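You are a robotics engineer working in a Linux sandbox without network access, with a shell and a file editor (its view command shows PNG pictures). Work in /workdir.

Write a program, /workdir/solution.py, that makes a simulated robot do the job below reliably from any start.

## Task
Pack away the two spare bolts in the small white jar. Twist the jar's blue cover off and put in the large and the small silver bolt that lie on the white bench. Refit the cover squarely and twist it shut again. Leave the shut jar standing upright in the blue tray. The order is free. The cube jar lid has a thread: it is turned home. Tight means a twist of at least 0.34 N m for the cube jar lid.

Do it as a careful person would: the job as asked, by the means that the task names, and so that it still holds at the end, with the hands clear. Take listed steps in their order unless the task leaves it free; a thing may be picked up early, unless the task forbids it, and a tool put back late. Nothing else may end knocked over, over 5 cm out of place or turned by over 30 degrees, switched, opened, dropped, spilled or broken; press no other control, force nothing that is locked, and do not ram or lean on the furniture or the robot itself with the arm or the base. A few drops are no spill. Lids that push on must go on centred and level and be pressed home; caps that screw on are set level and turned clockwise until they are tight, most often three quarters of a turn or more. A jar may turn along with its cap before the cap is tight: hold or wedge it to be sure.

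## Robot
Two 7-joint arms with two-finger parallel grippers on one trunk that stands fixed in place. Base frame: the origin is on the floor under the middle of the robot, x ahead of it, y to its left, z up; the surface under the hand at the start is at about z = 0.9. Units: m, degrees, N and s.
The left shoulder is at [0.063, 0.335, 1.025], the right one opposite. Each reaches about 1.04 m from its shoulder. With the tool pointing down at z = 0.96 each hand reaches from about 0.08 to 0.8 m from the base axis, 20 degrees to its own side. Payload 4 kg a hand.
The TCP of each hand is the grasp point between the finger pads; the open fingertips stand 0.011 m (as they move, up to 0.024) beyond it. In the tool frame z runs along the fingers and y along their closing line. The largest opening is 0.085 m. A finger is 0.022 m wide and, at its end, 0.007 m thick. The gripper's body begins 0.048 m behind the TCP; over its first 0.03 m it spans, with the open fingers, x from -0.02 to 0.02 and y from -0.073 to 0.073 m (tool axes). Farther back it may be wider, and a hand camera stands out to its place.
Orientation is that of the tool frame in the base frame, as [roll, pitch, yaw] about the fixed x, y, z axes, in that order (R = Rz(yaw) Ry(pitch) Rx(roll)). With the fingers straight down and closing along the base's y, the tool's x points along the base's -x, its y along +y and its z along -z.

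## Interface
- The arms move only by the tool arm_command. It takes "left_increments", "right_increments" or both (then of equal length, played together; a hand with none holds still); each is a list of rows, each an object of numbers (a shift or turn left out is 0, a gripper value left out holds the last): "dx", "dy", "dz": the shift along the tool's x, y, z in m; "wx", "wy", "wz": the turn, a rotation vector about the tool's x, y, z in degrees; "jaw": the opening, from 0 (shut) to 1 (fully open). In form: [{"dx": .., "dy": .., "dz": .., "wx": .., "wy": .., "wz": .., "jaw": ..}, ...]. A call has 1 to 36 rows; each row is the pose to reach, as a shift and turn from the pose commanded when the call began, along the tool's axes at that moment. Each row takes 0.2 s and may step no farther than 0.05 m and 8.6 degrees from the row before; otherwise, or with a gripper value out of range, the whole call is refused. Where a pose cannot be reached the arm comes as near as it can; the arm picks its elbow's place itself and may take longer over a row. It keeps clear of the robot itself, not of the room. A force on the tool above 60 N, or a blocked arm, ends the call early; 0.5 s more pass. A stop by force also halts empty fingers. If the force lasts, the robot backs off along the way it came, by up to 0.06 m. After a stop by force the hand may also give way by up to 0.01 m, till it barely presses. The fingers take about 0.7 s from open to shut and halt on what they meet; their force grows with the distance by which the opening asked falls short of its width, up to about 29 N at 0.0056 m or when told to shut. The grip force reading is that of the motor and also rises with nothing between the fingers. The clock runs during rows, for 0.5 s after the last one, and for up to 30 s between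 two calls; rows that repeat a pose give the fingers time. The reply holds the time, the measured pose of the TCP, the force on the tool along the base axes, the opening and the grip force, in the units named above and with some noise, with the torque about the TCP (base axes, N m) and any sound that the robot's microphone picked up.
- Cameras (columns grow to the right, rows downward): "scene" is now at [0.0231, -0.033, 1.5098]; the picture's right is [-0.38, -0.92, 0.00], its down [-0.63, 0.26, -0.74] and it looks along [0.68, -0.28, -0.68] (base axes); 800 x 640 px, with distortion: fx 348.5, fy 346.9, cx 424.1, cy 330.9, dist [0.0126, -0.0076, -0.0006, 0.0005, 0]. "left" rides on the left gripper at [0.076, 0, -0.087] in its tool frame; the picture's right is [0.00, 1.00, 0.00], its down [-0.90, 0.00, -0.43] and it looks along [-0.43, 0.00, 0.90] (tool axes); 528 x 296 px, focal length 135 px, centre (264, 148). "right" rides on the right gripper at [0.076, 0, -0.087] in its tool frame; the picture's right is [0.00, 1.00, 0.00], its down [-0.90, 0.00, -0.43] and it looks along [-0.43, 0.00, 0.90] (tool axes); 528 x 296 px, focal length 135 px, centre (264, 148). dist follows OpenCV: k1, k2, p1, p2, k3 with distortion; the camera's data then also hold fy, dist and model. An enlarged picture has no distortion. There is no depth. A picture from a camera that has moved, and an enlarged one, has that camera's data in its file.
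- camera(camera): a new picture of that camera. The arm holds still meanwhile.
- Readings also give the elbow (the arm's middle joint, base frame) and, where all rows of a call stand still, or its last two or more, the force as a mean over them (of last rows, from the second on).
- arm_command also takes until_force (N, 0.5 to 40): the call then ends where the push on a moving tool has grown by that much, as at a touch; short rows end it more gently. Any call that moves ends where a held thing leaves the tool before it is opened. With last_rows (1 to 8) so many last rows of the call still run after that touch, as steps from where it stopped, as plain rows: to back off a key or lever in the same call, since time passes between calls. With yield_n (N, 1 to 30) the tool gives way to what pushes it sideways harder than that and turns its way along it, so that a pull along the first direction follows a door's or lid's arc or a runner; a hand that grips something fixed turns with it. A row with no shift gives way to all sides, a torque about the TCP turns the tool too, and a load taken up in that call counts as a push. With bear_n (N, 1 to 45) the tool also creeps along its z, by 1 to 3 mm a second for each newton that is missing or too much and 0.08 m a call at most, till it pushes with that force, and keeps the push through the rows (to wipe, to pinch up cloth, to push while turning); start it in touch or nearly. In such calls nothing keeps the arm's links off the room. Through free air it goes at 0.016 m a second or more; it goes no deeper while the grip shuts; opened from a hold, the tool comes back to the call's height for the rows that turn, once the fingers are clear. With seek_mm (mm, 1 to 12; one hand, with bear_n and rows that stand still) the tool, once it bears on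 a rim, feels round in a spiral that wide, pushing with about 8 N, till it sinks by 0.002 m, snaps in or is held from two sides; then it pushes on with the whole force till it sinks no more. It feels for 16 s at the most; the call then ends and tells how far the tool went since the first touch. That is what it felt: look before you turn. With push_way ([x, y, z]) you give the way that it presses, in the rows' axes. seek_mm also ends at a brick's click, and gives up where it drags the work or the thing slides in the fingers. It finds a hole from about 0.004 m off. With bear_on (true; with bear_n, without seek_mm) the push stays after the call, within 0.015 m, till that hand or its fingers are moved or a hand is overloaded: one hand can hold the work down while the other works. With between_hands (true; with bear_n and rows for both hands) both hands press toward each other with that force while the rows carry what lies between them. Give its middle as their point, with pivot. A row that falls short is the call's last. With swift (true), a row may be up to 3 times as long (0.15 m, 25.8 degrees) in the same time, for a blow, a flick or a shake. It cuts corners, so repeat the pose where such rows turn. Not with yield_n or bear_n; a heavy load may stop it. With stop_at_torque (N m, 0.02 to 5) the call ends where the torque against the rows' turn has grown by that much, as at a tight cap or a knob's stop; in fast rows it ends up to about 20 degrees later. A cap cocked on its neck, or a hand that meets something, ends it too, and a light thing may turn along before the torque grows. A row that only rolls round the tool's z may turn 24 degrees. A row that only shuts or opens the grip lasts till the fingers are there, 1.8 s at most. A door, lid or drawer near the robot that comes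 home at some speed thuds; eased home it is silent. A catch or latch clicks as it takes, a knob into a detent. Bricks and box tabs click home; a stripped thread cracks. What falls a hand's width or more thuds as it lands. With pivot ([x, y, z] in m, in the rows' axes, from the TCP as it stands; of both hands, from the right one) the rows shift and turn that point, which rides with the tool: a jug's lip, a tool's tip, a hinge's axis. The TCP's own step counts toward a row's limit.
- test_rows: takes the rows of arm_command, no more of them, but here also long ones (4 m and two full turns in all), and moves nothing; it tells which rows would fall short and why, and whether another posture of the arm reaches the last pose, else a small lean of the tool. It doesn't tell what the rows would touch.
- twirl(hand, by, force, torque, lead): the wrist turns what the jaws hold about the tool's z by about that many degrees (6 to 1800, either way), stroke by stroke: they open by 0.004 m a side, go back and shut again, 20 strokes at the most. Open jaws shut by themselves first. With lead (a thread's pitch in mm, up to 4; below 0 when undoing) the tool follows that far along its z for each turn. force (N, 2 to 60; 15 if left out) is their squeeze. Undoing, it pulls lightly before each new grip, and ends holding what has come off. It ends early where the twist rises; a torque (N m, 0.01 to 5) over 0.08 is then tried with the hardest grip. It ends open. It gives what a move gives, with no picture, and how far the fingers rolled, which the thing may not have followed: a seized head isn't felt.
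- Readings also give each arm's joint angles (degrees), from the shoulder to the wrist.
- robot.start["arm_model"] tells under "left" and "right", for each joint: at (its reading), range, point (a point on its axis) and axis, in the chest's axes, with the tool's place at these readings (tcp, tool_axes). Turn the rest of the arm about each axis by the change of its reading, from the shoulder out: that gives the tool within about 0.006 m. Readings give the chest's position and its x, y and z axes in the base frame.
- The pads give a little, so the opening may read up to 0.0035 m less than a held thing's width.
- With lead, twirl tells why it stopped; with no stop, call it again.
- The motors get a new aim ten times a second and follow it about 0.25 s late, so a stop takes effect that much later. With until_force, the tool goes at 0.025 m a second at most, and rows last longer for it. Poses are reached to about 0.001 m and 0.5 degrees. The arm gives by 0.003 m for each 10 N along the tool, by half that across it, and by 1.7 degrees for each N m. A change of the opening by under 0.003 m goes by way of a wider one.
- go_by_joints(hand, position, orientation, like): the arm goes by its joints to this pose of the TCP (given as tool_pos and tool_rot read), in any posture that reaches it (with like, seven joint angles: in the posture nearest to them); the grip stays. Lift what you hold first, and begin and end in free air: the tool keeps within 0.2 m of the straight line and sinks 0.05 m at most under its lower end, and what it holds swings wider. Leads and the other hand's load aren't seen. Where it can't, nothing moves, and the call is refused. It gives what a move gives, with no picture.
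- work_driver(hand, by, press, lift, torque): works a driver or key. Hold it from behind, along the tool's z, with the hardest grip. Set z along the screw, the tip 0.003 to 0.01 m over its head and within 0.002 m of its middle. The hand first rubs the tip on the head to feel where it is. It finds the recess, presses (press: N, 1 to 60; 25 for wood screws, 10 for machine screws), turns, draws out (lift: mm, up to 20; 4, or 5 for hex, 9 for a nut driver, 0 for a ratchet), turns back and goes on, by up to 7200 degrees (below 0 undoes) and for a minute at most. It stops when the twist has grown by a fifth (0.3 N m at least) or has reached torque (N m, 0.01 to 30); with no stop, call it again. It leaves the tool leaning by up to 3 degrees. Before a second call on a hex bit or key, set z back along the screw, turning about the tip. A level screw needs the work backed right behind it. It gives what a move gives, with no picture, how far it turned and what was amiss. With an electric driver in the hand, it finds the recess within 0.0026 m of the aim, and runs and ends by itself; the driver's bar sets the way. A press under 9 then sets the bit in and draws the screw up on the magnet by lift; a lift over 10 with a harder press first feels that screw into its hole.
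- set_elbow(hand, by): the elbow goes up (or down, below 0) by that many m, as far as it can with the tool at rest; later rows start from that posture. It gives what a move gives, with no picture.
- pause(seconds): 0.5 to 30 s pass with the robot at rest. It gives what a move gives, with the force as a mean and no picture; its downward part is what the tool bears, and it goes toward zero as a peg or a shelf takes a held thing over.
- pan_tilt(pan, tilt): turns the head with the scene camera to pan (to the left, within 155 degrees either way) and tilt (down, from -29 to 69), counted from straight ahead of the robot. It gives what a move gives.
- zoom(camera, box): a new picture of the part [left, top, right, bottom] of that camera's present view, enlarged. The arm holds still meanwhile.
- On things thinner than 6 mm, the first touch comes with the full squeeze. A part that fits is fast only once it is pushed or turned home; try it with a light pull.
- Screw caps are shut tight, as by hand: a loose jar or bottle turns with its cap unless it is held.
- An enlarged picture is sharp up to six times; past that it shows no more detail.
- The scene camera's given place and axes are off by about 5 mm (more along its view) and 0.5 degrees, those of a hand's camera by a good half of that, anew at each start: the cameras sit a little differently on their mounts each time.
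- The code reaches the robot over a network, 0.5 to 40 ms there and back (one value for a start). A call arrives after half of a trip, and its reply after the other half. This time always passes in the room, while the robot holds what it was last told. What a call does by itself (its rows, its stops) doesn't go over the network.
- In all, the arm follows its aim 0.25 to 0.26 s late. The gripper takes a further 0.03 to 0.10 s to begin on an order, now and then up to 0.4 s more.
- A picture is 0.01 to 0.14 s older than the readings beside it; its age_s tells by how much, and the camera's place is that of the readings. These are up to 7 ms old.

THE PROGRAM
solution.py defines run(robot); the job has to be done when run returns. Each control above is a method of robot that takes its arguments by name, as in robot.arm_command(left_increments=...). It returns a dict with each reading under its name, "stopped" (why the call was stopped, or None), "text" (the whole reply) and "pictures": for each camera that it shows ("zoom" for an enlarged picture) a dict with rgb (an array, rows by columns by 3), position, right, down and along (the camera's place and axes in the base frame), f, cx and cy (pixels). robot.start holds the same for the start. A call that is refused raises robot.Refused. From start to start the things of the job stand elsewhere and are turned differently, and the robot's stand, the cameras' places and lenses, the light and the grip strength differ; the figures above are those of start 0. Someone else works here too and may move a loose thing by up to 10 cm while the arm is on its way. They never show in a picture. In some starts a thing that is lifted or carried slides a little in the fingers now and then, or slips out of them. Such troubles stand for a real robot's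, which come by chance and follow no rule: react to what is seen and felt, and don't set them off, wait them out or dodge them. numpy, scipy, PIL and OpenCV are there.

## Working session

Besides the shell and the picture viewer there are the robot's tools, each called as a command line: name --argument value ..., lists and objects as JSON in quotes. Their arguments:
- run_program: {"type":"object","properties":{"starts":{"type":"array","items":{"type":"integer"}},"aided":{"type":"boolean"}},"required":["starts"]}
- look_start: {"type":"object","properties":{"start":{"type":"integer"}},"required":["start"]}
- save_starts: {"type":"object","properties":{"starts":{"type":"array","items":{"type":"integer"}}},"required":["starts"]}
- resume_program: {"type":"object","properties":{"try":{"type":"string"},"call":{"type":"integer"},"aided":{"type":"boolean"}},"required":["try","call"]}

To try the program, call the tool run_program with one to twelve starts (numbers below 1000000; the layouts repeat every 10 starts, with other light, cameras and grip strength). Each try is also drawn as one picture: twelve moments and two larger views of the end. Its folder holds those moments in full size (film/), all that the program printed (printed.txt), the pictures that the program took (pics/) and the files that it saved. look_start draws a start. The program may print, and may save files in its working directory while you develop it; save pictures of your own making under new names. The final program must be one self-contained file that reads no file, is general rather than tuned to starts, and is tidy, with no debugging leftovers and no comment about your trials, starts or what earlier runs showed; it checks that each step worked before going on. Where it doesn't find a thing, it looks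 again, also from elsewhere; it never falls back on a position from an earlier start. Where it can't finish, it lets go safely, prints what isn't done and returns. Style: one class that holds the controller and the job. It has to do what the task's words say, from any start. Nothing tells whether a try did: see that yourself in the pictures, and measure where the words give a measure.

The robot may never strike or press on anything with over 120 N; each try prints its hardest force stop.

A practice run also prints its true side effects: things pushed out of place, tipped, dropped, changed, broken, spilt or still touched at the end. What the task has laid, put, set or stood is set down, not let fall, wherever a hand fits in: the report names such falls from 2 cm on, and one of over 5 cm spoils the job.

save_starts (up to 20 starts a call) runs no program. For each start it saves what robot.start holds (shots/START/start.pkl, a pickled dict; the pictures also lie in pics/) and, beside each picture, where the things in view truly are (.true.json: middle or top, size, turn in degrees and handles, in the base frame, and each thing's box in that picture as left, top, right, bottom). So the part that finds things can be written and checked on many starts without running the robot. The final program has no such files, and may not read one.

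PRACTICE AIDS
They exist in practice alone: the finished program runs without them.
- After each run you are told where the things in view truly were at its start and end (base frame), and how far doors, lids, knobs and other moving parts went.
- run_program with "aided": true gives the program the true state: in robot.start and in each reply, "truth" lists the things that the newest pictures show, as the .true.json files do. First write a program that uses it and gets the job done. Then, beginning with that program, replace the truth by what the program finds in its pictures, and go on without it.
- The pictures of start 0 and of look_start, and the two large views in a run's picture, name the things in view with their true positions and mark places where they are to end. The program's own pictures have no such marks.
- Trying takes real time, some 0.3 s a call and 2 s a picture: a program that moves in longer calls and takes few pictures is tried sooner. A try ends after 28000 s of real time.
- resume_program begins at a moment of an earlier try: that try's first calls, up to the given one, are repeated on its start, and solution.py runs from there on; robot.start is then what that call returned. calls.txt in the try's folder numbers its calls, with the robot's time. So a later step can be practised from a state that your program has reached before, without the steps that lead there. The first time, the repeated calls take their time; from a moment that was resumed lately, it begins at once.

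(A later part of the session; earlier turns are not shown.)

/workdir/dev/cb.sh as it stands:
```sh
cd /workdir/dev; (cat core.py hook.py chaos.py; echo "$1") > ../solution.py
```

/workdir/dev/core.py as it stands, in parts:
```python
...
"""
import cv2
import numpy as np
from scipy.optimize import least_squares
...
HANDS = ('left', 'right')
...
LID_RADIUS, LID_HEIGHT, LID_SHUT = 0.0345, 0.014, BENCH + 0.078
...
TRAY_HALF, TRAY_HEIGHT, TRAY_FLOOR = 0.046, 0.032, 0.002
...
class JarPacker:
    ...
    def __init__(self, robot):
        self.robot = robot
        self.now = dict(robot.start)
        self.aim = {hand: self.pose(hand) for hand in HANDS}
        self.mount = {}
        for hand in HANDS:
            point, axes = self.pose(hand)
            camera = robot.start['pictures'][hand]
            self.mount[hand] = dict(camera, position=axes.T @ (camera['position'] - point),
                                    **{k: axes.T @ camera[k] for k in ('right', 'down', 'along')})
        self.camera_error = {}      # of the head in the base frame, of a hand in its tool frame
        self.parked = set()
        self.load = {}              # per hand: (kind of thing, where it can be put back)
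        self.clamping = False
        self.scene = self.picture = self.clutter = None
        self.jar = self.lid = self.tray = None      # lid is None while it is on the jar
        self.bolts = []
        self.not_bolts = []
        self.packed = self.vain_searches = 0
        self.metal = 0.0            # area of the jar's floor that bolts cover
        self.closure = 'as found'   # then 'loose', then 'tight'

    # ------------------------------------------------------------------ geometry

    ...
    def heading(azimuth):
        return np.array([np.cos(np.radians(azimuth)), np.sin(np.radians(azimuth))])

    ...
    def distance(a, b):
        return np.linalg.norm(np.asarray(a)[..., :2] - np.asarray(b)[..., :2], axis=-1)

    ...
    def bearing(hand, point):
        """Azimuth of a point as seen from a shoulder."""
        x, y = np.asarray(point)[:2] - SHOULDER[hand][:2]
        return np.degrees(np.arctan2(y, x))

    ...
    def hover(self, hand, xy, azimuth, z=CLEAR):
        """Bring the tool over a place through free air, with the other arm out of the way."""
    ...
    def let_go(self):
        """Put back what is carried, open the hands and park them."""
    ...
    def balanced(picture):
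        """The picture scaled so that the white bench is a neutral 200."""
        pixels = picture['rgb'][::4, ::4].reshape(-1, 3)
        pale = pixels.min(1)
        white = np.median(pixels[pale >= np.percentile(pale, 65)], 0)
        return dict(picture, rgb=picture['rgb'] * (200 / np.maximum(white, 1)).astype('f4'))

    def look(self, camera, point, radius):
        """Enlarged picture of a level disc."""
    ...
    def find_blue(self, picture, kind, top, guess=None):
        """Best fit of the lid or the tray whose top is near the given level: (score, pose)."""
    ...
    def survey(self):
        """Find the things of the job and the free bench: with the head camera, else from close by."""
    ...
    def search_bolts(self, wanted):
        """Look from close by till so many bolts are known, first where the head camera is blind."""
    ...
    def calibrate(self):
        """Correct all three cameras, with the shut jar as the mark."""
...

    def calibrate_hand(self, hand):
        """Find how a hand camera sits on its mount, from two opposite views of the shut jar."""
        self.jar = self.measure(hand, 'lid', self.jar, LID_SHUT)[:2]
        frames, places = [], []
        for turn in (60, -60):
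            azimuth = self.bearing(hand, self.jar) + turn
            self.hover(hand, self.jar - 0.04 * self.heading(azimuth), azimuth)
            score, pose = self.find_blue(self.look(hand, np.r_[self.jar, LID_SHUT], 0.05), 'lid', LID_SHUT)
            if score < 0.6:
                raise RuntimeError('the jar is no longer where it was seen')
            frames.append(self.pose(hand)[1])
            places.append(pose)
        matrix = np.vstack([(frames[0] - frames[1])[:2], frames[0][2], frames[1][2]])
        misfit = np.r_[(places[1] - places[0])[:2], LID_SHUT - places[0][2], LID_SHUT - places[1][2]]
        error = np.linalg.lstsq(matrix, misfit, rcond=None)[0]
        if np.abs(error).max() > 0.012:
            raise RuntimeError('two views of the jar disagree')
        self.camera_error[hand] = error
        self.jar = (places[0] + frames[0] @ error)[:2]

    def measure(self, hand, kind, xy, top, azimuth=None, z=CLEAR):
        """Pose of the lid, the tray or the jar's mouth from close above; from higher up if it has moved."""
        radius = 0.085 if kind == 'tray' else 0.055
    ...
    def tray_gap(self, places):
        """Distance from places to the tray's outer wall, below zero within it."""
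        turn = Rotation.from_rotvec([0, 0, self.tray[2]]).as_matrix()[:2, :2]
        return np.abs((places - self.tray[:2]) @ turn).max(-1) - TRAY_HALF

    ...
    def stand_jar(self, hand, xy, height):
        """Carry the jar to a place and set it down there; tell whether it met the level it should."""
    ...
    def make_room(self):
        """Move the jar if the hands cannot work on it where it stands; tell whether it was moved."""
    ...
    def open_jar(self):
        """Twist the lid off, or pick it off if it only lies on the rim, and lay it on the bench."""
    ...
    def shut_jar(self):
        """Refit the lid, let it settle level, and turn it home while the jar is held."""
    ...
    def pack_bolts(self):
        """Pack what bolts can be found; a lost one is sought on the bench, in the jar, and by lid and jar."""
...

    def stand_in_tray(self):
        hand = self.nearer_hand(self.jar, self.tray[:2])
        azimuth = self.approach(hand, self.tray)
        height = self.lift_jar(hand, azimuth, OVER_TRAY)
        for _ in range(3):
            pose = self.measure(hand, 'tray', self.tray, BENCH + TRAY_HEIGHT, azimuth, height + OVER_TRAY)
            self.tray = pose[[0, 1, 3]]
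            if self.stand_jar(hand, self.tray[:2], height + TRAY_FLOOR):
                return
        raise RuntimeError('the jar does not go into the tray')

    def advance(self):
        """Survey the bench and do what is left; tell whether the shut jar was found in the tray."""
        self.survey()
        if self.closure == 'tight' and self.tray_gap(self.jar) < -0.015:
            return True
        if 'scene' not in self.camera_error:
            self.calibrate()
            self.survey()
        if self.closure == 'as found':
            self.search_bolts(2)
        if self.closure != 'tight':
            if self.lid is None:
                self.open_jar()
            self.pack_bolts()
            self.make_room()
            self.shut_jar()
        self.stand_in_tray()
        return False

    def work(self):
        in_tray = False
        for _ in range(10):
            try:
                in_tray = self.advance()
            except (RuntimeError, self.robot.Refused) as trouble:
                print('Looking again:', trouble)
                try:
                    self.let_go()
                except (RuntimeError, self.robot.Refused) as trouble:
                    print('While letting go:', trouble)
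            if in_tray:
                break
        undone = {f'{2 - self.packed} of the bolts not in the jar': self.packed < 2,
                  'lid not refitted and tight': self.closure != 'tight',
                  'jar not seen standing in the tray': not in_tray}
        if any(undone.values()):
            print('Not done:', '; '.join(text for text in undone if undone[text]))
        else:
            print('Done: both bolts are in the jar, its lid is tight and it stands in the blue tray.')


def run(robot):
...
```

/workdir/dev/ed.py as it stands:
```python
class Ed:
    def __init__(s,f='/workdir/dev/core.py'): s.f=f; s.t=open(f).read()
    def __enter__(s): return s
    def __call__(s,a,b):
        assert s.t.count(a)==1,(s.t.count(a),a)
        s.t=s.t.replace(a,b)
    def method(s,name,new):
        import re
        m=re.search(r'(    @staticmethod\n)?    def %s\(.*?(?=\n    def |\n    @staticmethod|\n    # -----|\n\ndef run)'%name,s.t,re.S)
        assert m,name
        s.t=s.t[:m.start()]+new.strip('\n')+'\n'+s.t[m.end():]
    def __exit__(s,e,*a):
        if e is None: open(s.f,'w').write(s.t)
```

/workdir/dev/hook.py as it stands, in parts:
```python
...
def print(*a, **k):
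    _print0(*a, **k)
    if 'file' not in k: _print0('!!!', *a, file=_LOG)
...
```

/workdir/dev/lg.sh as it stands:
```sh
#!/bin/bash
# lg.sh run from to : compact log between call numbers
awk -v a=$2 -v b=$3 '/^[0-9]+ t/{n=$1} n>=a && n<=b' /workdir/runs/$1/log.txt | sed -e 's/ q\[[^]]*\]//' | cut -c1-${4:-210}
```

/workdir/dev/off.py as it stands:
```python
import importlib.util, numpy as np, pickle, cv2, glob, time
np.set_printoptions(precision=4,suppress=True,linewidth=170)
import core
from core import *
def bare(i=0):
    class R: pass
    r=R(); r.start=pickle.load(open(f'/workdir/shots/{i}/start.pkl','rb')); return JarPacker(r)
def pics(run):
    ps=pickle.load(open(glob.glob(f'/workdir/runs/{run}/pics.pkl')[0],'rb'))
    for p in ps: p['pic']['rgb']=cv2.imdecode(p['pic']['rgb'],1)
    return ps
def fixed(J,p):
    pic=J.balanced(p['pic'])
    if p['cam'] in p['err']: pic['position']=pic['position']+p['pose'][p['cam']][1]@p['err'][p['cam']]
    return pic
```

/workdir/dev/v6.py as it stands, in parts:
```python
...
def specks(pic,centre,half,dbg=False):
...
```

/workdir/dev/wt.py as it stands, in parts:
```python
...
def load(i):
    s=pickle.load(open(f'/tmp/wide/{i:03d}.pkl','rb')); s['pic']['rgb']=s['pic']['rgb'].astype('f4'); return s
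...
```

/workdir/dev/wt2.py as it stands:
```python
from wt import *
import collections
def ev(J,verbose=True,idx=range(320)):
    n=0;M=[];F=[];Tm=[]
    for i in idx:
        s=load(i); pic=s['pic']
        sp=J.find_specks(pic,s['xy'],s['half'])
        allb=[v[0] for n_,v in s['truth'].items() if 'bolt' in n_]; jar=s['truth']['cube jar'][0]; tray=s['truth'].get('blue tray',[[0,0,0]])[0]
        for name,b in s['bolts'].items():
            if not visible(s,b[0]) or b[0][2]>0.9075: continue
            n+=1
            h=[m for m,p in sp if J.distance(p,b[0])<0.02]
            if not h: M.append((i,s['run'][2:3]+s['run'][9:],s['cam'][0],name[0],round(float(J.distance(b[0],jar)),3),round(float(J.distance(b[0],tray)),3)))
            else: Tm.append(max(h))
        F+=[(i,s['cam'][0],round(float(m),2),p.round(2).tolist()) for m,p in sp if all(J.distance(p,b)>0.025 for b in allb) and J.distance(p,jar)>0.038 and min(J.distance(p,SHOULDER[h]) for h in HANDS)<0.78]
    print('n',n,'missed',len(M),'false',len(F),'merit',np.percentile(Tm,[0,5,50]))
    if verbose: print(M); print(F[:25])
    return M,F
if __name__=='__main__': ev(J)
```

```bash
cd /workdir/dev; cat > wt4.py <<'E'
import pickle,numpy as np
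out=pickle.load(open('/tmp/sp.pkl','rb'))
def ev(ok,show=False):
    n=m=0;F=[]
    for i,c,want,sp in out:
        sp=[d for d in sp if ok(d)]
        for b in want:
            n+=1; m+=not any(np.linalg.norm(d['p']-b[:2])<0.02 for d in sp)
        F+=[(i,c[0],d['p'].round(2).tolist(),d['shade'],d['area'],d['level'],float(d['alone']),float(d['dark']),d.get('score')) for d in sp if not d['true']]
    print(n,m,len(F))
    if show:
        for f in F[:22]: print('   ',f)
for sh in ((0.17,),(0.17,0.24),(0.24,)):
  for lv in (148,135,125,115):
    print(sh,lv,end=' '); ev(lambda d:d['shade'] in sh and d['area']>150 and d['level']>lv and d['alone']>0.6 and d['dark']<0.46, show=(lv==125 and len(sh)==2))
E
python3 wt4.py
```

```text
(0.17,) 148 224 20 5
(0.17,) 135 224 14 11
(0.17,) 125 224 13 44
(0.17,) 115 224 13 148
(0.17, 0.24) 148 224 18 7
(0.17, 0.24) 135 224 13 20
(0.17, 0.24) 125 224 12 67
    (2, 's', [0.7, -0.58], 0.17, 204, 129, 0.74, 0.42, 0.21)
    (8, 's', [0.77, -0.18], 0.17, 785, 139, 0.75, 0.27, 0.09)
    (8, 's', [0.77, -0.18], 0.24, 539, 139, 0.76, 0.3, 0.09)
    (11, 's', [0.72, -0.65], 0.17, 224, 130, 0.76, 0.39, 0.26)
    (13, 's', [0.77, -0.18], 0.24, 368, 136, 0.63, 0.23, 0.09)
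    (17, 's', [0.72, -0.65], 0.17, 236, 131, 0.75, 0.4, 0.25)
    (17, 's', [0.72, -0.65], 0.24, 202, 131, 0.74, 0.43, 0.24)
    (25, 's', [0.76, -0.14], 0.17, 192, 138, 0.75, 0.18, 0.37)
    (35, 's', [0.77, -0.64], 0.17, 200, 130, 0.75, 0.41, 0.24)
    (38, 's', [0.75, -0.18], 0.17, 655, 133, 0.75, 0.27, 0.17)
    (38, 's', [0.75, -0.18], 0.24, 439, 133, 0.76, 0.31, 0.15)
    (44, 's', [0.72, -0.63], 0.17, 234, 129, 0.76, 0.42, 0.27)
    (44, 's', [0.72, -0.63], 0.24, 201, 129, 0.75, 0.44, 0.27)
    (61, 's', [0.71, -0.62], 0.17, 206, 126, 0.76, 0.4, 0.25)
    (66, 's', [0.74, -0.05], 0.17, 234, 135, 0.75, 0.11, 0.2)
    (70, 's', [0.72, -0.34], 0.17, 859, 130, 0.61, 0.32, 0.05)
    (71, 's', [0.77, -0.62], 0.17, 208, 130, 0.75, 0.42, 0.21)
    (74, 's', [0.77, -0.18], 0.17, 612, 136, 0.74, 0.24, 0.18)
    (74, 's', [0.77, -0.18], 0.24, 356, 136, 0.75, 0.27, 0.17)
    (83, 's', [0.71, -0.64], 0.17, 208, 129, 0.76, 0.37, 0.29)
    (86, 's', [0.67, -0.17], 0.17, 593, 137, 0.76, 0.25, 0.13)
    (86, 's', [0.67, -0.17], 0.24, 391, 137, 0.75, 0.28, 0.1)
(0.17, 0.24) 115 224 12 313
(0.24,) 148 224 32 2
(0.24,) 135 224 28 9
(0.24,) 125 224 27 23
(0.24,) 115 224 27 165
```

```bash
cd /workdir/dev; cat > e10.py <<'E'
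from ed import Ed
with Ed() as rep:
    rep('''            level = np.median(bench[spot])
            alone = (seen & (grey > 0.8 * level) & (tint < 0.15))[around].mean()
            if (16 < length < 50 and level > 148 and alone > 0.6 and dark[spot].mean() < 0.46
                    and np.percentile(tint[spot], 85) < 0.14):
                specks.append((alone + min(level, 180) / 200, places[spot].mean(0)))
''','''            place, level = places[spot].mean(0), np.median(bench[spot])
            alone = (seen & (grey > 0.8 * level) & (tint < 0.15))[around].mean()
            in_shadow = self.distance(place, self.jar) < 0.09
            if (16 < length < 50 and level > (120 if in_shadow else 148) and alone > 0.6
                    and dark[spot].mean() < 0.46 and np.percentile(tint[spot], 85) < 0.14):
                specks.append((alone + min(level, 180) / 200, place))
''')
E
python3 e10.py; sed -i "s/        sp=J.find_specks(pic,s\['xy'\],s\['half'\])/        J.jar=np.array(s['truth']['cube jar'][0][:2]); sp=J.find_specks(pic,s['xy'],s['half'])/" wt2.py; python3 wt2.py; sh cb.sh "SEED=3; PDROP=dict(jar=0.12); MAXD=dict(jar=1); MAXS=3; PSHIFT=0.2"
```

```text
n 224 missed 13 false 5 merit [1.5187 1.6941 1.9   ]
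[(165, '869', 's', 's', 0.045, 0.284), (166, '869', 's', 's', 0.045, 0.284), (171, '869', 's', 's', 0.045, 0.284), (172, '869', 's', 's', 0.045, 0.284), (179, '869', 's', 's', 0.045, 0.284), (180, '869', 's', 's', 0.045, 0.284), (192, '869', 's', 's', 0.045, 0.284), (193, '869', 's', 's', 0.045, 0.284), (195, '869', 's', 's', 0.045, 0.284), (196, '869', 's', 's', 0.045, 0.284), (198, '869', 's', 's', 0.045, 0.284), (199, '869', 's', 's', 0.045, 0.284), (226, '874', 'l', 'l', 0.059, 0.145)]
[(170, 'l', 1.56, [0.37, 0.15]), (176, 'l', 1.58, [0.37, 0.15]), (178, 'l', 1.69, [0.37, -0.06]), (184, 'l', 1.55, [0.37, 0.15]), (186, 'l', 1.69, [0.37, -0.06])]
```

run_program --starts '[120,121,122,123,124,125,126,127,128,129,130,138]' --aided true

```text
start 120: the program ran to its end; ended at 505 s after 247 calls; force stops 0; side effects: none; picture: runs/021_start120/film.png
truly, at the start (base frame, m): cube jar middle [0.47, 0.1, 0.938], turned -90.0 degrees; small bolt middle [0.397, -0.138, 0.905], turned -37.0 degrees; blue tray top [0.515, -0.309, 0.902], turned -18.0 degrees; cube jar lid middle [0.47, 0.1, 0.971], turned -90.0 degrees; fibreboard offcut middle [0.653, 0.114, 0.903], turned -125.0 degrees; blue tray middle [0.515, -0.309, 0.916], turned -18.0 degrees; usb stick middle [0.676, 0.015, 0.904], turned -70.0 degrees
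truly, at the end (base frame, m): cube jar middle [0.519, -0.308, 0.94], turned -94.0 degrees; small bolt middle [0.526, -0.293, 0.91], turned -9.0 degrees; blue tray top [0.515, -0.309, 0.902], turned -18.0 degrees; cube jar lid middle [0.519, -0.308, 0.974], turned -111.0 degrees; marker pen middle [0.65, 0.39, 0.909], turned -78.0 degrees; belt conveyor middle [0.735, -0.702, 0.941], turned -92.0 degrees; blue tray middle [0.515, -0.309, 0.916], turned -18.0 degrees
Looking again: the fingers missed the lid
Done: both bolts are in the jar, its lid is tight and it stands in the blue tray.
calls 247 pics 46

start 121: the program ran to its end; ended at 362 s after 180 calls; force stops 0; side effects: none; picture: runs/021_start121/film.png
truly, at the start (base frame, m): cube jar middle [0.52, 0.05, 0.938], turned -90.0 degrees; large bolt middle [0.408, 0.275, 0.907], turned 26.0 degrees; small bolt middle [0.381, 0.07, 0.905], turned -40.0 degrees; blue tray top [0.615, -0.194, 0.902], turned 60.0 degrees; cube jar lid middle [0.52, 0.05, 0.971], turned -90.0 degrees; blue tray middle [0.615, -0.194, 0.916], turned 60.0 degrees
truly, at the end (base frame, m): cube jar middle [0.614, -0.193, 0.94], turned -92.0 degrees; large bolt middle [0.614, -0.192, 0.913], turned -48.0 degrees; blue tray top [0.615, -0.194, 0.902], turned 60.0 degrees
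Done: both bolts are in the jar, its lid is tight and it stands in the blue tray.
calls 180 pics 33

start 122: the program ran to its end; ended at 465 s after 238 calls; force stops 0; side effects: none; picture: runs/021_start122/film.png
truly, at the start (base frame, m): cube jar middle [0.57, 0.1, 0.938], turned -90.0 degrees; large bolt middle [0.675, 0.259, 0.907], turned -98.0 degrees; small bolt middle [0.439, 0.016, 0.905], turned 166.0 degrees; blue tray top [0.638, -0.332, 0.902], turned 25.0 degrees; cube jar lid middle [0.57, 0.1, 0.971], turned -90.0 degrees; fibreboard offcut middle [0.753, 0.113, 0.903], turned -125.0 degrees; blue tray middle [0.638, -0.332, 0.916], turned 25.0 degrees
truly, at the end (base frame, m): cube jar middle [0.637, -0.332, 0.94], turned -90.0 degrees; blue tray top [0.638, -0.332, 0.902], turned 25.0 degrees; cube jar lid middle [0.637, -0.332, 0.974], turned -142.0 degrees
Looking again: the jar is no longer where it was seen
Looking again: the lid slipped out of the fingers
Done: both bolts are in the jar, its lid is tight and it stands in the blue tray.
calls 238 pics 50

start 123: the program ran to its end; ended at 699 s after 423 calls; force stops 0; side effects: cube jar tipped; cube jar was dropped, not set down; picture: runs/021_start123/film.png
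truly, at the start (base frame, m): cube jar middle [0.47, 0.05, 0.938], turned -90.0 degrees; large bolt middle [0.46, 0.27, 0.907], turned -168.0 degrees; small bolt middle [0.46, -0.064, 0.905], turned -111.0 degrees; blue tray top [0.369, -0.321, 0.902], turned -5.0 degrees; cube jar lid middle [0.47, 0.05, 0.971], turned -90.0 degrees; blue tray middle [0.369, -0.321, 0.916], turned -5.0 degrees; fibreboard offcut middle [0.653, 0.063, 0.903], turned -125.0 degrees; usb stick middle [0.676, -0.035, 0.904], turned -70.0 degrees; yellow cube middle [0.7, -0.128, 0.915], turned -102.0 degrees; red cube middle [0.7, -0.175, 0.915], turned -89.0 degrees; green cube middle [0.7, -0.222, 0.915], turned -100.0 degrees; marker pen middle [0.65, 0.34, 0.909], turned -78.0 degrees
truly, at the end (base frame, m): cube jar middle [0.383, -0.223, 0.932], turned -30.0 degrees; large bolt middle [0.381, -0.219, 0.911], turned 91.0 degrees; blue tray top [0.369, -0.322, 0.902], turned -6.0 degrees; blue tray middle [0.369, -0.322, 0.916], turned -6.0 degrees; cube jar lid middle [0.377, -0.256, 0.934], turned -174.0 degrees; belt conveyor middle [0.735, -0.752, 0.941], turned -92.0 degrees; marker pen middle [0.65, 0.34, 0.909], turned -78.0 degrees
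Looking again: the bolt missed the jar
Looking again: the lid slipped out of the fingers
Looking again: the jar, its lid or the tray is not to be seen
Looking again: the jar, its lid or the tray is not to be seen
Looking again: the jar, its lid or the tray is not to be seen
Looking again: the jar, its lid or the tray is not to be seen
Looking again: the jar, its lid or the tray is not to be seen
Looking again: the jar, its lid or the tray is not to be seen
Looking again: the jar, its lid or the tray is not to be seen
Looking again: the jar, its lid or the tray is not to be seen
Not done: jar not seen standing in the tray
calls 423 pics 138

start 124: the program ran to its end; ended at 429 s after 215 calls; force stops 0; side effects: none; picture: runs/021_start124/film.png
truly, at the start (base frame, m): cube jar middle [0.57, 0.05, 0.938], turned -90.0 degrees; large bolt middle [0.671, 0.213, 0.907], turned 68.0 degrees; small bolt middle [0.642, -0.15, 0.905], turned -65.0 degrees; blue tray top [0.539, -0.1, 0.902], turned -77.0 degrees; cube jar lid middle [0.57, 0.05, 0.971], turned -90.0 degrees; blue tray middle [0.539, -0.1, 0.916], turned -77.0 degrees
truly, at the end (base frame, m): cube jar middle [0.539, -0.099, 0.94], turned -92.0 degrees; blue tray top [0.539, -0.1, 0.902], turned -77.0 degrees
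Looking again: the place for the jar was not free
Done: both bolts are in the jar, its lid is tight and it stands in the blue tray.
calls 215 pics 43

start 125: the program ran to its end; ended at 375 s after 187 calls; force stops 0; side effects: none; picture: runs/021_start125/film.png
truly, at the start (base frame, m): cube jar middle [0.47, 0.05, 0.938], turned -90.0 degrees; large bolt middle [0.349, -0.007, 0.907], turned -8.0 degrees; small bolt middle [0.508, -0.04, 0.905], turned 133.0 degrees; blue tray top [0.509, -0.191, 0.902], turned -88.0 degrees; cube jar lid middle [0.47, 0.05, 0.971], turned -90.0 degrees; blue tray middle [0.509, -0.191, 0.916], turned -88.0 degrees; green cube middle [0.7, -0.222, 0.915], turned -100.0 degrees; red cube middle [0.7, -0.175, 0.915], turned -89.0 degrees; yellow cube middle [0.7, -0.128, 0.915], turned -102.0 degrees; usb stick middle [0.676, -0.035, 0.904], turned -70.0 degrees; fibreboard offcut middle [0.653, 0.064, 0.903], turned -125.0 degrees; green cube middle [0.758, -0.222, 0.915], turned -85.0 degrees; catch tray middle [0.72, -0.374, 0.916], turned -92.0 degrees; yellow cube middle [0.758, -0.175, 0.915], turned -98.0 degrees; marker pen middle [0.65, 0.34, 0.909], turned -78.0 degrees; blue cube middle [0.758, -0.128, 0.915], turned -87.0 degrees
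truly, at the end (base frame, m): cube jar middle [0.509, -0.19, 0.94], turned -93.0 degrees; large bolt middle [0.505, -0.178, 0.913], turned 65.0 degrees; blue tray top [0.509, -0.191, 0.902], turned -88.0 degrees; belt conveyor middle [0.735, -0.752, 0.941], turned -92.0 degrees; marker pen middle [0.65, 0.34, 0.909], turned -78.0 degrees
Looking again: the fingers missed the lid
Done: both bolts are in the jar, its lid is tight and it stands in the blue tray.
calls 187 pics 38

start 126: the program ran to its end; ended at 350 s after 177 calls; force stops 0; side effects: none; picture: runs/021_start126/film.png
truly, at the start (base frame, m): cube jar middle [0.57, 0.05, 0.938], turned -90.0 degrees; large bolt middle [0.435, 0.315, 0.907], turned -64.0 degrees; small bolt middle [0.54, -0.169, 0.905], turned -14.0 degrees; blue tray top [0.497, -0.306, 0.902], turned 25.0 degrees; cube jar lid middle [0.57, 0.05, 0.971], turned -90.0 degrees; blue tray middle [0.497, -0.306, 0.916], turned 25.0 degrees
truly, at the end (base frame, m): cube jar middle [0.5, -0.307, 0.94], turned -92.0 degrees; large bolt middle [0.496, -0.305, 0.913], turned -34.0 degrees; blue tray top [0.497, -0.306, 0.902], turned 25.0 degrees; cube jar lid middle [0.5, -0.307, 0.974], turned -55.0 degrees; blue tray middle [0.497, -0.306, 0.916], turned 25.0 degrees
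Done: both bolts are in the jar, its lid is tight and it stands in the blue tray.
calls 177 pics 33

start 127: the program ran to its end; ended at 546 s after 292 calls; force stops 0; side effects: none; picture: runs/021_start127/film.png
truly, at the start (base frame, m): cube jar middle [0.52, 0.0, 0.938], turned -90.0 degrees; large bolt middle [0.411, 0.113, 0.907], turned -129.0 degrees; blue tray top [0.599, -0.177, 0.902], turned -31.0 degrees; cube jar lid middle [0.52, 0.0, 0.971], turned -90.0 degrees; blue tray middle [0.599, -0.177, 0.916], turned -31.0 degrees
truly, at the end (base frame, m): cube jar middle [0.598, -0.178, 0.94], turned -92.0 degrees; large bolt middle [0.598, -0.173, 0.913], turned 101.0 degrees; blue tray top [0.599, -0.177, 0.902], turned -31.0 degrees
Looking again: the fingers met the rim of the jar
Looking again: the bolt missed the jar
Looking again: a bolt is no longer where it was seen
Looking again: the lid slipped out of the fingers
Done: both bolts are in the jar, its lid is tight and it stands in the blue tray.
calls 292 pics 72

start 128: the program ran to its end; ended at 474 s after 246 calls; force stops 0; side effects: none; picture: runs/021_start128/film.png
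truly, at the start (base frame, m): cube jar middle [0.47, 0.05, 0.938], turned -90.0 degrees; large bolt middle [0.507, 0.155, 0.907], turned 11.0 degrees; small bolt middle [0.458, 0.123, 0.905], turned 169.0 degrees; blue tray top [0.429, -0.48, 0.902], turned -9.0 degrees; cube jar lid middle [0.47, 0.05, 0.971], turned -90.0 degrees; fibreboard offcut middle [0.653, 0.063, 0.903], turned -125.0 degrees
truly, at the end (base frame, m): cube jar middle [0.428, -0.478, 0.94], turned -91.0 degrees; blue tray top [0.429, -0.48, 0.902], turned -9.0 degrees; cube jar lid middle [0.428, -0.478, 0.974], turned -69.0 degrees; blue tray middle [0.429, -0.48, 0.916], turned -9.0 degrees; belt conveyor middle [0.735, -0.752, 0.941], turned -92.0 degrees; marker pen middle [0.65, 0.34, 0.909], turned -78.0 degrees
Looking again: the fingers met something on the way down to the jar
Looking again: the fingers missed the lid
Looking again: the lid slipped out of the fingers
Done: both bolts are in the jar, its lid is tight and it stands in the blue tray.
calls 246 pics 55

start 129: the program ran to its end; ended at 649 s after 387 calls; force stops 0; side effects: none; picture: runs/021_start129/film.png
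truly, at the start (base frame, m): cube jar middle [0.52, 0.1, 0.938], turned -90.0 degrees; large bolt middle [0.411, 0.247, 0.907], turned 1.0 degrees; small bolt middle [0.408, -0.054, 0.905], turned 50.0 degrees; blue tray top [0.605, -0.171, 0.902], turned 37.0 degrees; cube jar lid middle [0.52, 0.1, 0.971], turned -90.0 degrees; blue tray middle [0.605, -0.171, 0.916], turned 37.0 degrees; fibreboard offcut middle [0.703, 0.113, 0.903], turned -125.0 degrees; marker pen middle [0.7, 0.39, 0.909], turned -78.0 degrees
truly, at the end (base frame, m): cube jar middle [0.493, 0.048, 0.938], turned -38.0 degrees; large bolt middle [0.496, 0.041, 0.91], turned 24.0 degrees; small bolt middle [0.51, 0.038, 0.908], turned 48.0 degrees; blue tray top [0.605, -0.171, 0.902], turned 37.0 degrees
Looking again: the fingers missed the jar
Looking again: the jar, its lid or the tray is not to be seen
Looking again: the jar, its lid or the tray is not to be seen
Looking again: the lid is no longer where it was seen
Looking again: the jar, its lid or the tray is not to be seen
Looking again: the jar, its lid or the tray is not to be seen
Looking again: the jar, its lid or the tray is not to be seen
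Looking again: the jar, its lid or the tray is not to be seen
Looking again: the jar, its lid or the tray is not to be seen
Looking again: the jar, its lid or the tray is not to be seen
Not done: lid not refitted and tight; jar not seen standing in the tray
calls 387 pics 140

start 130: the program ran to its end; ended at 496 s after 249 calls; force stops 0; side effects: none; picture: runs/021_start130/film.png
truly, at the start (base frame, m): cube jar middle [0.47, 0.1, 0.938], turned -90.0 degrees; large bolt middle [0.536, 0.107, 0.907], turned 171.0 degrees; small bolt middle [0.397, -0.138, 0.905], turned -37.0 degrees; blue tray top [0.515, -0.309, 0.902], turned -18.0 degrees; cube jar lid middle [0.47, 0.1, 0.971], turned -90.0 degrees; blue tray middle [0.515, -0.309, 0.916], turned -18.0 degrees; green cube middle [0.7, -0.172, 0.915], turned -100.0 degrees; red cube middle [0.7, -0.125, 0.915], turned -89.0 degrees; yellow cube middle [0.7, -0.078, 0.915], turned -102.0 degrees; catch tray middle [0.72, -0.324, 0.916], turned -92.0 degrees; usb stick middle [0.676, 0.015, 0.904], turned -70.0 degrees; green cube middle [0.758, -0.172, 0.915], turned -85.0 degrees; yellow cube middle [0.758, -0.125, 0.915], turned -98.0 degrees; fibreboard offcut middle [0.653, 0.114, 0.903], turned -125.0 degrees; spares tray middle [0.76, -0.125, 0.912], turned -90.0 degrees; blue cube middle [0.758, -0.078, 0.915], turned -87.0 degrees
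truly, at the end (base frame, m): cube jar middle [0.516, -0.309, 0.94], turned -90.0 degrees; blue tray top [0.515, -0.309, 0.902], turned -18.0 degrees; cube jar lid middle [0.516, -0.309, 0.974], turned -114.0 degrees; marker pen middle [0.65, 0.39, 0.909], turned -78.0 degrees; blue tray middle [0.515, -0.309, 0.916], turned -18.0 degrees; belt conveyor middle [0.735, -0.702, 0.941], turned -92.0 degrees
Looking again: the jar does not go into the tray
Done: both bolts are in the jar, its lid is tight and it stands in the blue tray.
calls 249 pics 49

start 138: the program ran to its end; ended at 424 s after 213 calls; force stops 0; side effects: none; picture: runs/021_start138/film.png
truly, at the start (base frame, m): cube jar middle [0.47, 0.05, 0.938], turned -90.0 degrees; large bolt middle [0.507, 0.155, 0.907], turned 11.0 degrees; small bolt middle [0.458, 0.123, 0.905], turned 169.0 degrees; blue tray top [0.429, -0.48, 0.902], turned -9.0 degrees; cube jar lid middle [0.47, 0.05, 0.971], turned -90.0 degrees; fibreboard offcut middle [0.653, 0.063, 0.903], turned -125.0 degrees; usb stick middle [0.676, -0.035, 0.904], turned -70.0 degrees; yellow cube middle [0.7, -0.128, 0.915], turned -102.0 degrees; red cube middle [0.7, -0.175, 0.915], turned -89.0 degrees; green cube middle [0.7, -0.222, 0.915], turned -100.0 degrees; blue tray middle [0.429, -0.48, 0.916], turned -9.0 degrees; marker pen middle [0.65, 0.34, 0.909], turned -78.0 degrees
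truly, at the end (base frame, m): cube jar middle [0.427, -0.48, 0.94], turned -94.0 degrees; large bolt middle [0.424, -0.473, 0.913], turned -39.0 degrees; blue tray top [0.429, -0.48, 0.902], turned -9.0 degrees; cube jar lid middle [0.427, -0.48, 0.974], turned -85.0 degrees; blue tray middle [0.429, -0.48, 0.916], turned -9.0 degrees; belt conveyor middle [0.735, -0.752, 0.941], turned -92.0 degrees; marker pen middle [0.65, 0.34, 0.909], turned -78.0 degrees
Looking again: the fingers missed the lid
Done: both bolts are in the jar, its lid is tight and it stands in the blue tray.
calls 213 pics 43
```

```bash
cd /workdir; for s in 120 122 123 124 125 127 128 129 130 138; do echo "== $s"; grep -E '!!!' runs/021_start$s/log.txt | uniq | cut -c5-70 | head -9 | tr '\n' '|'; echo; done; n=$(grep -B2 'DROP jar' runs/021_start123/log.txt | grep -E '^[0-9]+ t' | tail -1 | cut -d' ' -f1); dev/lg.sh 021_start123 $((n-2)) $((n+3)) 170; n=$(grep -B4 'missed the jar' runs/021_start129/log.txt | grep -E '^[0-9]+ t' | tail -1 | cut -d' ' -f1);  dev/lg.sh 021_start129 $((n-6)) $((n+9)) 170
```

```text
== 120
SHIFT after lid [-0.059  0.044]|DROP jar row 10 of 17|SHIFT after lid [0.005 0.047]|Looking again: the fingers missed the lid|Done: both bolts are in the jar, its lid is tight and it stands in|calls 247 pics 46|
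== 122
SHIFT after lid [0.082 0.039]|Looking again: the jar is no longer where it was seen|DROP jar row 0 of 4|Looking again: the lid slipped out of the fingers|SHIFT before lid [ 0.065 -0.022]|Done: both bolts are in the jar, its lid is tight and it stands in|calls 238 pics 50|
== 123
SHIFT after mouth [0.063 0.077]|SHIFT after mouth [ 0.083 -0.027]|Looking again: the bolt missed the jar|SHIFT before lid [-0.057 -0.061]|DROP jar row 7 of 11|Looking again: the lid slipped out of the fingers|Looking again: the jar, its lid or the tray is not to be seen|Not done: jar not seen standing in the tray|calls 423 pics 138|
== 124
SHIFT after lid [0.075 0.035]|DROP jar row 4 of 17|Looking again: the place for the jar was not free|SHIFT before mouth [-0.082  0.049]|Done: both bolts are in the jar, its lid is tight and it stands in|calls 215 pics 43|
== 125
SHIFT after lid [-0.051  0.05 ]|Looking again: the fingers missed the lid|DROP jar row 13 of 21|Done: both bolts are in the jar, its lid is tight and it stands in|calls 187 pics 38|
== 127
SHIFT after mouth [0.029 0.009]|Looking again: the fingers met the rim of the jar|SHIFT before mouth [0.    0.029]|SHIFT after mouth [-0.073 -0.042]|Looking again: the bolt missed the jar|Looking again: a bolt is no longer where it was seen|DROP jar row 1 of 5|Looking again: the lid slipped out of the fingers|Done: both bolts are in the jar, its lid is tight and it stands in|
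== 128
SHIFT before lid [-0.041  0.059]|SHIFT after lid [ 0.019 -0.024]|Looking again: the fingers met something on the way down to the ja|SHIFT after lid [-0.078 -0.011]|Looking again: the fingers missed the lid|DROP jar row 0 of 5|Looking again: the lid slipped out of the fingers|Done: both bolts are in the jar, its lid is tight and it stands in|calls 246 pics 55|
== 129
SHIFT after mouth [ 0.055 -0.025]|Looking again: the fingers missed the jar|Looking again: the jar, its lid or the tray is not to be seen|SHIFT before lid [-0.091 -0.04 ]|Looking again: the lid is no longer where it was seen|Looking again: the jar, its lid or the tray is not to be seen|Not done: lid not refitted and tight; jar not seen standing in the|calls 387 pics 140|
== 130
SHIFT after lid [0.042 0.057]|SHIFT before lid [-0.003 -0.022]|SHIFT before mouth [-0.074  0.051]|DROP jar row 0 of 21|Looking again: the jar does not go into the tray|Done: both bolts are in the jar, its lid is tight and it stands in|calls 249 pics 49|
== 138
SHIFT before mouth [ 0.061 -0.048]|SHIFT after lid [0.029 0.051]|Looking again: the fingers missed the lid|Done: both bolts are in the jar, its lid is tight and it stands in|calls 213 pics 43|
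1 t5 survey/park/swing_upright/swing l p[0.3592 0.5508 1.1701] az-24 F[-0.8 0.4 -0.2] T[-0.01 -0.03 -0.02] w0.0853
      TRUTH cube jar [0.47, 0.05, 0.938] -90.0 0
      TRUTH large bolt [0.46, 0.27, 0.907] -168.0 0
      TRUTH small bolt [0.46, -0.064, 0.905] -111.0 0
      TRUTH cube jar lid [0.47, 0.05, 0.971] -90.0 0
      TRUTH blue tray [0.369, -0.321, 0.916] -5.0 0
2 t10 survey/park/swing_upright/swing r p[0.3599 -0.6199 1.1701] az16 F[-0.1 0.3 0.4] T[-0.03 0.04 0.01] w0.0850
3 t11 survey
127 t250 shut_jar/seat_lid/rise/move r p[0.5737 0.0755 0.9876] az-44 F[0.0 0.7 0.3] T[0.04 0.01 0.0] w0.0688
128 t251 shut_jar/clamp/jaws l p[0.3602 0.5497 1.1701] az-24 F[-0.6 -1.0 0.2] T[0.0 0.0 0.0] w0.0854
129 t254 shut_jar/clamp/swing l p[0.5745 0.2564 1.0796] az-89 F[-0.2 -0.4 1.0] T[0.02 -0.01 0.0] w0.0854
130 t256 shut_jar/clamp/move l p[0.5748 0.1649 0.9855] az-91 F[-0.5 0.2 0.5] T[-0.01 0.02 -0.01] w0.0854
131 t259 shut_jar/clamp/move l p[0.5737 0.1354 0.956] az-90 F[-1.2 2.2 1.8] T[0.0 0.04 -0.07] w0.0854
      TRUTH cube jar [0.516, 0.093, 0.937] -84.0 0
      TRUTH large bolt [0.513, 0.089, 0.91] -24.0 60
      TRUTH small bolt [0.52, 0.074, 0.908] 2.0 119
132 t262 shut_jar/clamp/move l p[0.5755 0.0793 0.9358] az-91 F[-0.6 -0.7 0.7] T[0.02 0.01 -0.03] w0.0854
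      TRUTH cube jar [0.5, 0.051, 0.938] -46.0 0
      TRUTH large bolt [0.501, 0.044, 0.91] 16.0 60
      TRUTH small bolt [0.516, 0.038, 0.908] 39.0 119
      TRUTH cube jar lid [0.573, 0.076, 0.976] 125.0 12
133 t263 shut_jar/clamp/grip/jaws l p[0.5755 0.0793 0.9363] az-91 F[-0.2 0.4 -0.4] T[0.0 0.02 -0.05] w0.0004
!!! Looking again: the fingers missed the jar
134 t264 let_go/jaws r p[0.5738 0.0759 0.9875] az-44 F[0.0 0.2 -0.2] T[0.0 -0.01 0.03] w0.0807
      TRUTH cube jar lid [0.567, 0.053, 0.93] 130.0 49
135 t266 let_go/rise/move r p[0.573 0.076 1.0244] az-44 F[0.4 1.3 0.4] T[0.0 -0.02 0.0] w0.0807
136 t267 let_go/unclamp/jaws l p[0.5756 0.0794 0.9363] az-91 F[-0.8 0.0 0.2] T[0.01 -0.04 -0.03] w0.0852
      TRUTH cube jar [0.493, 0.048, 0.938] -38.0 0
      TRUTH large bolt [0.496, 0.041, 0.91] 24.0 60
      TRUTH small bolt [0.51, 0.038, 0.908] 47.0 119
      TRUTH cube jar lid [0.542, 0.062, 0.934] 149.0 92
137 t269 let_go/unclamp/move l p[0.5743 0.1402 0.958] az-91 F[0.4 -0.3 0.7] T[0.03 -0.01 -0.01] w0.0852
      TRUTH small bolt [0.51, 0.038, 0.908] 48.0 119
      TRUTH cube jar lid [0.544, 0.063, 0.935] 151.0 90
138 t271 let_go/unclamp/move l p[0.5741 0.2907 1.0948] az-91 F[-0.4 0.3 0.2] T[-0.01 -0.03 0.03] w0.0852
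139 t272 let_go/unclamp/park/move l p[0.574 0.2899 1.1099] az-91 F[0.6 0.4 0.1] T[0.02 -0.03 0.01] w0.0852
140 t275 let_go/unclamp/park/swing_upright/swing l p[0.3599 0.5502 1.1701] az-24 F[0.3 -0.1 -0.2] T[0.02 -0.01 -0.03] w0.0852
141 t277 let_go/park/move r p[0.5147 0.0294 1.1097] az-44 F[0.0 -0.7 0.3] T[-0.02 0.03 0.03] w0.0807
142 t284 let_go/park/swing_upright/swing r p[0.36 -0.6194 1.1701] az16 F[-0.1 -0.1 0.3] T[-0.03 0.0 -0.01] w0.0807
```

```bash
cd /workdir; for r in 014_start27 016_start38 016_start40 017_start47; do echo == $r; grep -E '^[0-9]+ t.*(take/grip|stand_jar/jaws|undo_lid/move|lay_lid)|slipped' runs/$r/log.txt | head -9 | sed -e 's/ az.*w0/ w0/; s/ q\[[^]]*\]//' | cut -c1-200; done; dev/lg.sh 020_start109 36 41 200 | grep -v TRUTH
```

```text
== 014_start27
!!! Looking again: the lid slipped out of the fingers
82 t154 pack_bolt/take_bolt/take/grip/jaws l p[0.414 0.1189 0.9245] w0.0150
102 t187 pack_bolt/take_bolt/take/grip/jaws l p[0.6187 0.0276 0.9247] w0.0113
121 t224 shut_jar/take_lid/take/grip/jaws r p[0.4898 -0.105 0.919] w0.0683
164 t318 stand_in_tray/lift_jar/take/grip/jaws r p[0.522 0.0002 0.9715] w0.0679
170 t329 stand_in_tray/stand_jar/jaws r p[0.5993 -0.1772 0.9737] w0.0853
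== 016_start38
31 t59 make_room/lift_jar/take/grip/jaws r p[0.4705 0.0498 0.9716] w0.0678
35 t66 make_room/stand_jar/jaws r p[0.541 -0.06 0.9713] w0.0851
!!! Looking again: the lid slipped out of the fingers
84 t166 make_room/lift_jar/take/grip/jaws r p[0.5396 -0.0601 0.9714] w0.0610
88 t172 make_room/stand_jar/jaws r p[0.5596 -0.0506 0.9715] w0.0851
101 t198 pack_bolt/take_bolt/take/grip/jaws l p[0.4623 0.1248 0.9258] w0.0113
120 t228 pack_bolt/take_bolt/take/grip/jaws l p[0.499 0.1535 0.9256] w0.0151
139 t264 shut_jar/take_lid/take/grip/jaws r p[0.4371 -0.1092 0.919] w0.0688
183 t364 stand_in_tray/lift_jar/take/grip/jaws r p[0.5553 -0.0476 0.9703] w0.0682
== 016_start40
37 t71 make_room/lift_jar/take/grip/jaws l p[0.4706 0.1006 0.9721] w0.0684
41 t78 make_room/stand_jar/jaws l p[0.44 0.0706 0.9721] w0.0850
!!! Looking again: the lid slipped out of the fingers
94 t197 make_room/lift_jar/take/grip/jaws l p[0.4395 0.0711 0.9719] w0.0604
98 t204 make_room/stand_jar/jaws l p[0.4406 0.1599 0.9718] w0.0849
111 t230 pack_bolt/take_bolt/take/grip/jaws r p[0.3936 -0.1351 0.9245] w0.0109
133 t272 pack_bolt/take_bolt/take/grip/jaws l p[0.5432 0.1059 0.9248] w0.0152
152 t310 shut_jar/take_lid/take/grip/jaws r p[0.479 -0.0473 0.9197] w0.0689
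194 t404 stand_in_tray/lift_jar/take/grip/jaws r p[0.4415 0.1609 0.9713] w0.0689
== 017_start47
62 t131 open_jar/undo_lid/move r p[0.519 0.0006 1.0003] w0.0684
63 t132 open_jar/lay_lid/hover/rise/move r p[0.5206 0.0008 1.0103] w0.0684
64 t136 open_jar/lay_lid/hover/move r p[0.4588 -0.0896 1.0109] w0.0000 STOP:stopped in row 10 (right hand): the held thing left the tool; the commanded pose is now th
!!! Looking again: the lid slipped out of the fingers
87 t177 pack_bolts/pack_bolt/take_bolt/take/grip/jaws l p[0.4134 0.1189 0.9246] w0.0149
116 t231 pack_bolts/pack_bolt/take_bolt/take/grip/jaws l p[0.6164 0.0255 0.9249] w0.0111
135 t266 shut_jar/seat_lid/take_lid/take/grip/jaws r p[0.4533 -0.0856 0.9186] w0.0689
158 t309 shut_jar/seat_lid/take_lid/take/grip/jaws r p[0.4515 -0.0854 0.9184] w0.0690
205 t406 stand_in_tray/lift_jar/take/grip/jaws r p[0.5219 0.0013 0.9719] w0.0679
36 t66 hover/move r p[0.6322 -0.2078 1.0265] az37 F[-0.4 -0.4 1.0] T[0.01 0.05 0.04] w0.0248
37 t71 lower r p[0.6321 -0.2088 0.9375] az38 F[-1.0 -0.3 -0.5] T[-0.02 -0.02 -0.01] w0.0248
38 t72 jaws r p[0.632 -0.2086 0.9367] az38 F[0.5 0.5 0.2] T[0.03 0.02 -0.04] w0.0025
39 t73 rise/move r p[0.6323 -0.2075 0.9665] az38 F[0.5 0.9 0.0] T[0.01 -0.04 0.02] w0.0000
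40 t74 move r p[0.632 -0.208 0.9657] az38 F[-0.9 -0.8 -0.5] T[-0.02 -0.01 0.04] w0.0000 STOP:stopped in row 1 (right hand): the held thing left the tool; the commanded pose is now the
!!! scramble failed the right arm was stopped: stopped in row 1 (right hand): the held thing left the tool; the commanded pose is now the measured one
```

```bash
cd /workdir/dev; cat > p6.py <<'E'
from off import *
import os,re
J=bare(); G=[];C=[]
for r in sorted(os.listdir('/workdir/runs')):
    if not r.startswith(('016','017','018','020','021')): continue
    t=open(f'/workdir/runs/{r}/log.txt').read()
    if 'Done' in t:
        m=re.findall(r'= survey jar \[(.*?)\] lid None tray \[(.*?)\]',t)[-1]
        J.tray=np.array(m[1].split(),float); G.append((round(float(J.tray_gap(np.array(m[0].split(),float))),4),r))
    if r.startswith(('017','020')):
        ps=[p for p in pics(r) if 'calibrate_hand' in p['stack']][:6]
        for h in HANDS:
            v=[p for p in ps if p['cam']==h]
            if len(v)!=3: continue
            P=[J.find_blue(J.balanced(p['pic']),'lid',LID_SHUT)[1] for p in v]; Fr=[p['pose'][h][1] for p in v]
            matrix = np.vstack([(Fr[1] - Fr[2])[:2], Fr[1][2], Fr[2][2]])
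            misfit = np.r_[(P[2] - P[1])[:2], LID_SHUT - P[1][2], LID_SHUT - P[2][2]]
            e=np.linalg.lstsq(matrix,misfit,rcond=None)[0]
            C.append(np.r_[J.distance(P[0]+Fr[0]@e,P[1]+Fr[1]@e),np.abs(e)])
print(len(G),sorted(G)[::-1][:6]); C=np.array(C); print(len(C),C.max(0),np.median(C,0))
E
python3 p6.py
```

```text
Traceback (most recent call last):
  File "/workdir/dev/p6.py", line 11, in <module>
    ps=[p for p in pics(r) if 'calibrate_hand' in p['stack']][:6]
                   ~~~~^^^
  File "/workdir/dev/off.py", line 9, in pics
    ps=pickle.load(open(glob.glob(f'/workdir/runs/{run}/pics.pkl')[0],'rb'))
                        ~~~~~~~~~~~~~~~~~~~~~~~~~~~~~~~~~~~~~~~~~~^^^
IndexError: list index out of range
```

```bash
cd /workdir/dev; sed -i "s/    if r.startswith(('017','020')):/    if r.startswith(('017','020')) and 'Done' in t:/" p6.py; python3 p6.py
```

```text
49 [(-0.0295, '016_start41'), (-0.0319, '016_start42'), (-0.034, '016_start33'), (-0.0364, '016_start43'), (-0.0367, '016_start37'), (-0.0377, '016_start35')]
44 [0.0005 0.005  0.0042 0.0095] [0.0002 0.0015 0.0014 0.0023]
```

```bash
cd /workdir/dev; cat > e10.py <<'E'
from ed import Ed
with Ed() as rep:
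    rep.method('calibrate_hand','''
    def calibrate_hand(self, hand):
        """Find how a hand camera sits on its mount from two opposite views of the shut jar; a third checks it."""
        first = self.measure(hand, 'lid', self.jar, LID_SHUT)
        self.jar, first_frame = first[:2], self.pose(hand)[1]
        frames, places = [], []
        for turn in (60, -60):
            azimuth = self.bearing(hand, self.jar) + turn
            self.hover(hand, self.jar - 0.04 * self.heading(azimuth), azimuth)
            score, pose = self.find_blue(self.look(hand, np.r_[self.jar, LID_SHUT], 0.05), 'lid', LID_SHUT)
            if score < 0.6:
                raise RuntimeError('the jar is no longer where it was seen')
            frames.append(self.pose(hand)[1])
            places.append(pose)
        matrix = np.vstack([(frames[0] - frames[1])[:2], frames[0][2], frames[1][2]])
        misfit = np.r_[(places[1] - places[0])[:2], LID_SHUT - places[0][2], LID_SHUT - places[1][2]]
        error = np.linalg.lstsq(matrix, misfit, rcond=None)[0]
        self.jar = (places[0] + frames[0] @ error)[:2]
        if self.distance(first + first_frame @ error, self.jar) > 0.0025:
            raise RuntimeError('the views of the jar disagree')
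        self.camera_error[hand] = error
''')
    rep.method('advance','''
    def advance(self):
        """Survey the bench and do what is left of the job."""
        self.survey()
        if 'scene' not in self.camera_error:
            self.calibrate()
            self.survey()
        if self.closure == 'as found':
            self.search_bolts(2)
        if self.closure != 'tight':
            if self.lid is None:
                self.open_jar()
            self.pack_bolts()
            self.make_room()
            self.shut_jar()
        self.stand_in_tray()
''')
    rep('''            if self.stand_jar(hand, self.tray[:2], height + TRAY_FLOOR):
                return
        raise RuntimeError('the jar does not go into the tray')
''','''            if self.stand_jar(hand, self.tray[:2], height + TRAY_FLOOR):
                break
        else:
            raise RuntimeError('the jar does not go into the tray')
        self.survey()
        if self.tray_gap(self.jar) > -0.015:
            raise RuntimeError('the jar does not stand in the tray')
        self.in_tray = True
''')
    rep('''    def stand_in_tray(self):
''','''    def stand_in_tray(self):
        """Set the shut jar down in the middle of the tray, clear the hands and look at it."""
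''')
    rep('''        self.closure = 'as found'   # then 'loose', then 'tight'
''','''        self.closure = 'as found'   # then 'loose', then 'tight'
        self.in_tray = False
''')
    rep.method('work','''
    def work(self):
        """Go on till the job is done, or the troubles are too many or stay the same."""
        troubles = []
        while not self.in_tray and len(troubles) < 12 and troubles[-4:] != 4 * (troubles[-1:] or [None]):
            try:
                self.advance()
            except (RuntimeError, self.robot.Refused) as trouble:
                print('Looking again:', trouble)
                troubles.append(str(trouble))
                try:
                    self.let_go()
                except (RuntimeError, self.robot.Refused) as hitch:
                    print('While letting go:', hitch)
        undone = {f'{2 - self.packed} of the bolts not in the jar': self.packed < 2,
                  'lid not refitted and tight': self.closure != 'tight',
                  'jar not seen standing in the tray': not self.in_tray}
        if any(undone.values()):
            print('Not done:', '; '.join(text for text in undone if undone[text]))
        else:
            print('Done: both bolts are in the jar, its lid is tight and it stands in the blue tray.')
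''')
    rep('''        troubles = []
        while not self.in_tray and len(troubles) < 12 and troubles[-4:] != 4 * (troubles[-1:] or [None]):
''','''        troubles = Counter()
        while not self.in_tray and sum(troubles.values()) < 12 and max(troubles.values(), default=0) < 5:
''')
    rep("troubles.append(str(trouble))","troubles[str(trouble)] += 1")
    rep('or the troubles are too many or stay the same.','or the troubles are too many or one keeps coming back.')
    rep('import cv2\n','from collections import Counter\n\nimport cv2\n')
E
python3 e10.py; tail -5 core.py; awk 'length>120' core.py
```

```text
            print('Done: both bolts are in the jar, its lid is tight and it stands in the blue tray.')


def run(robot):
    JarPacker(robot).work()
```

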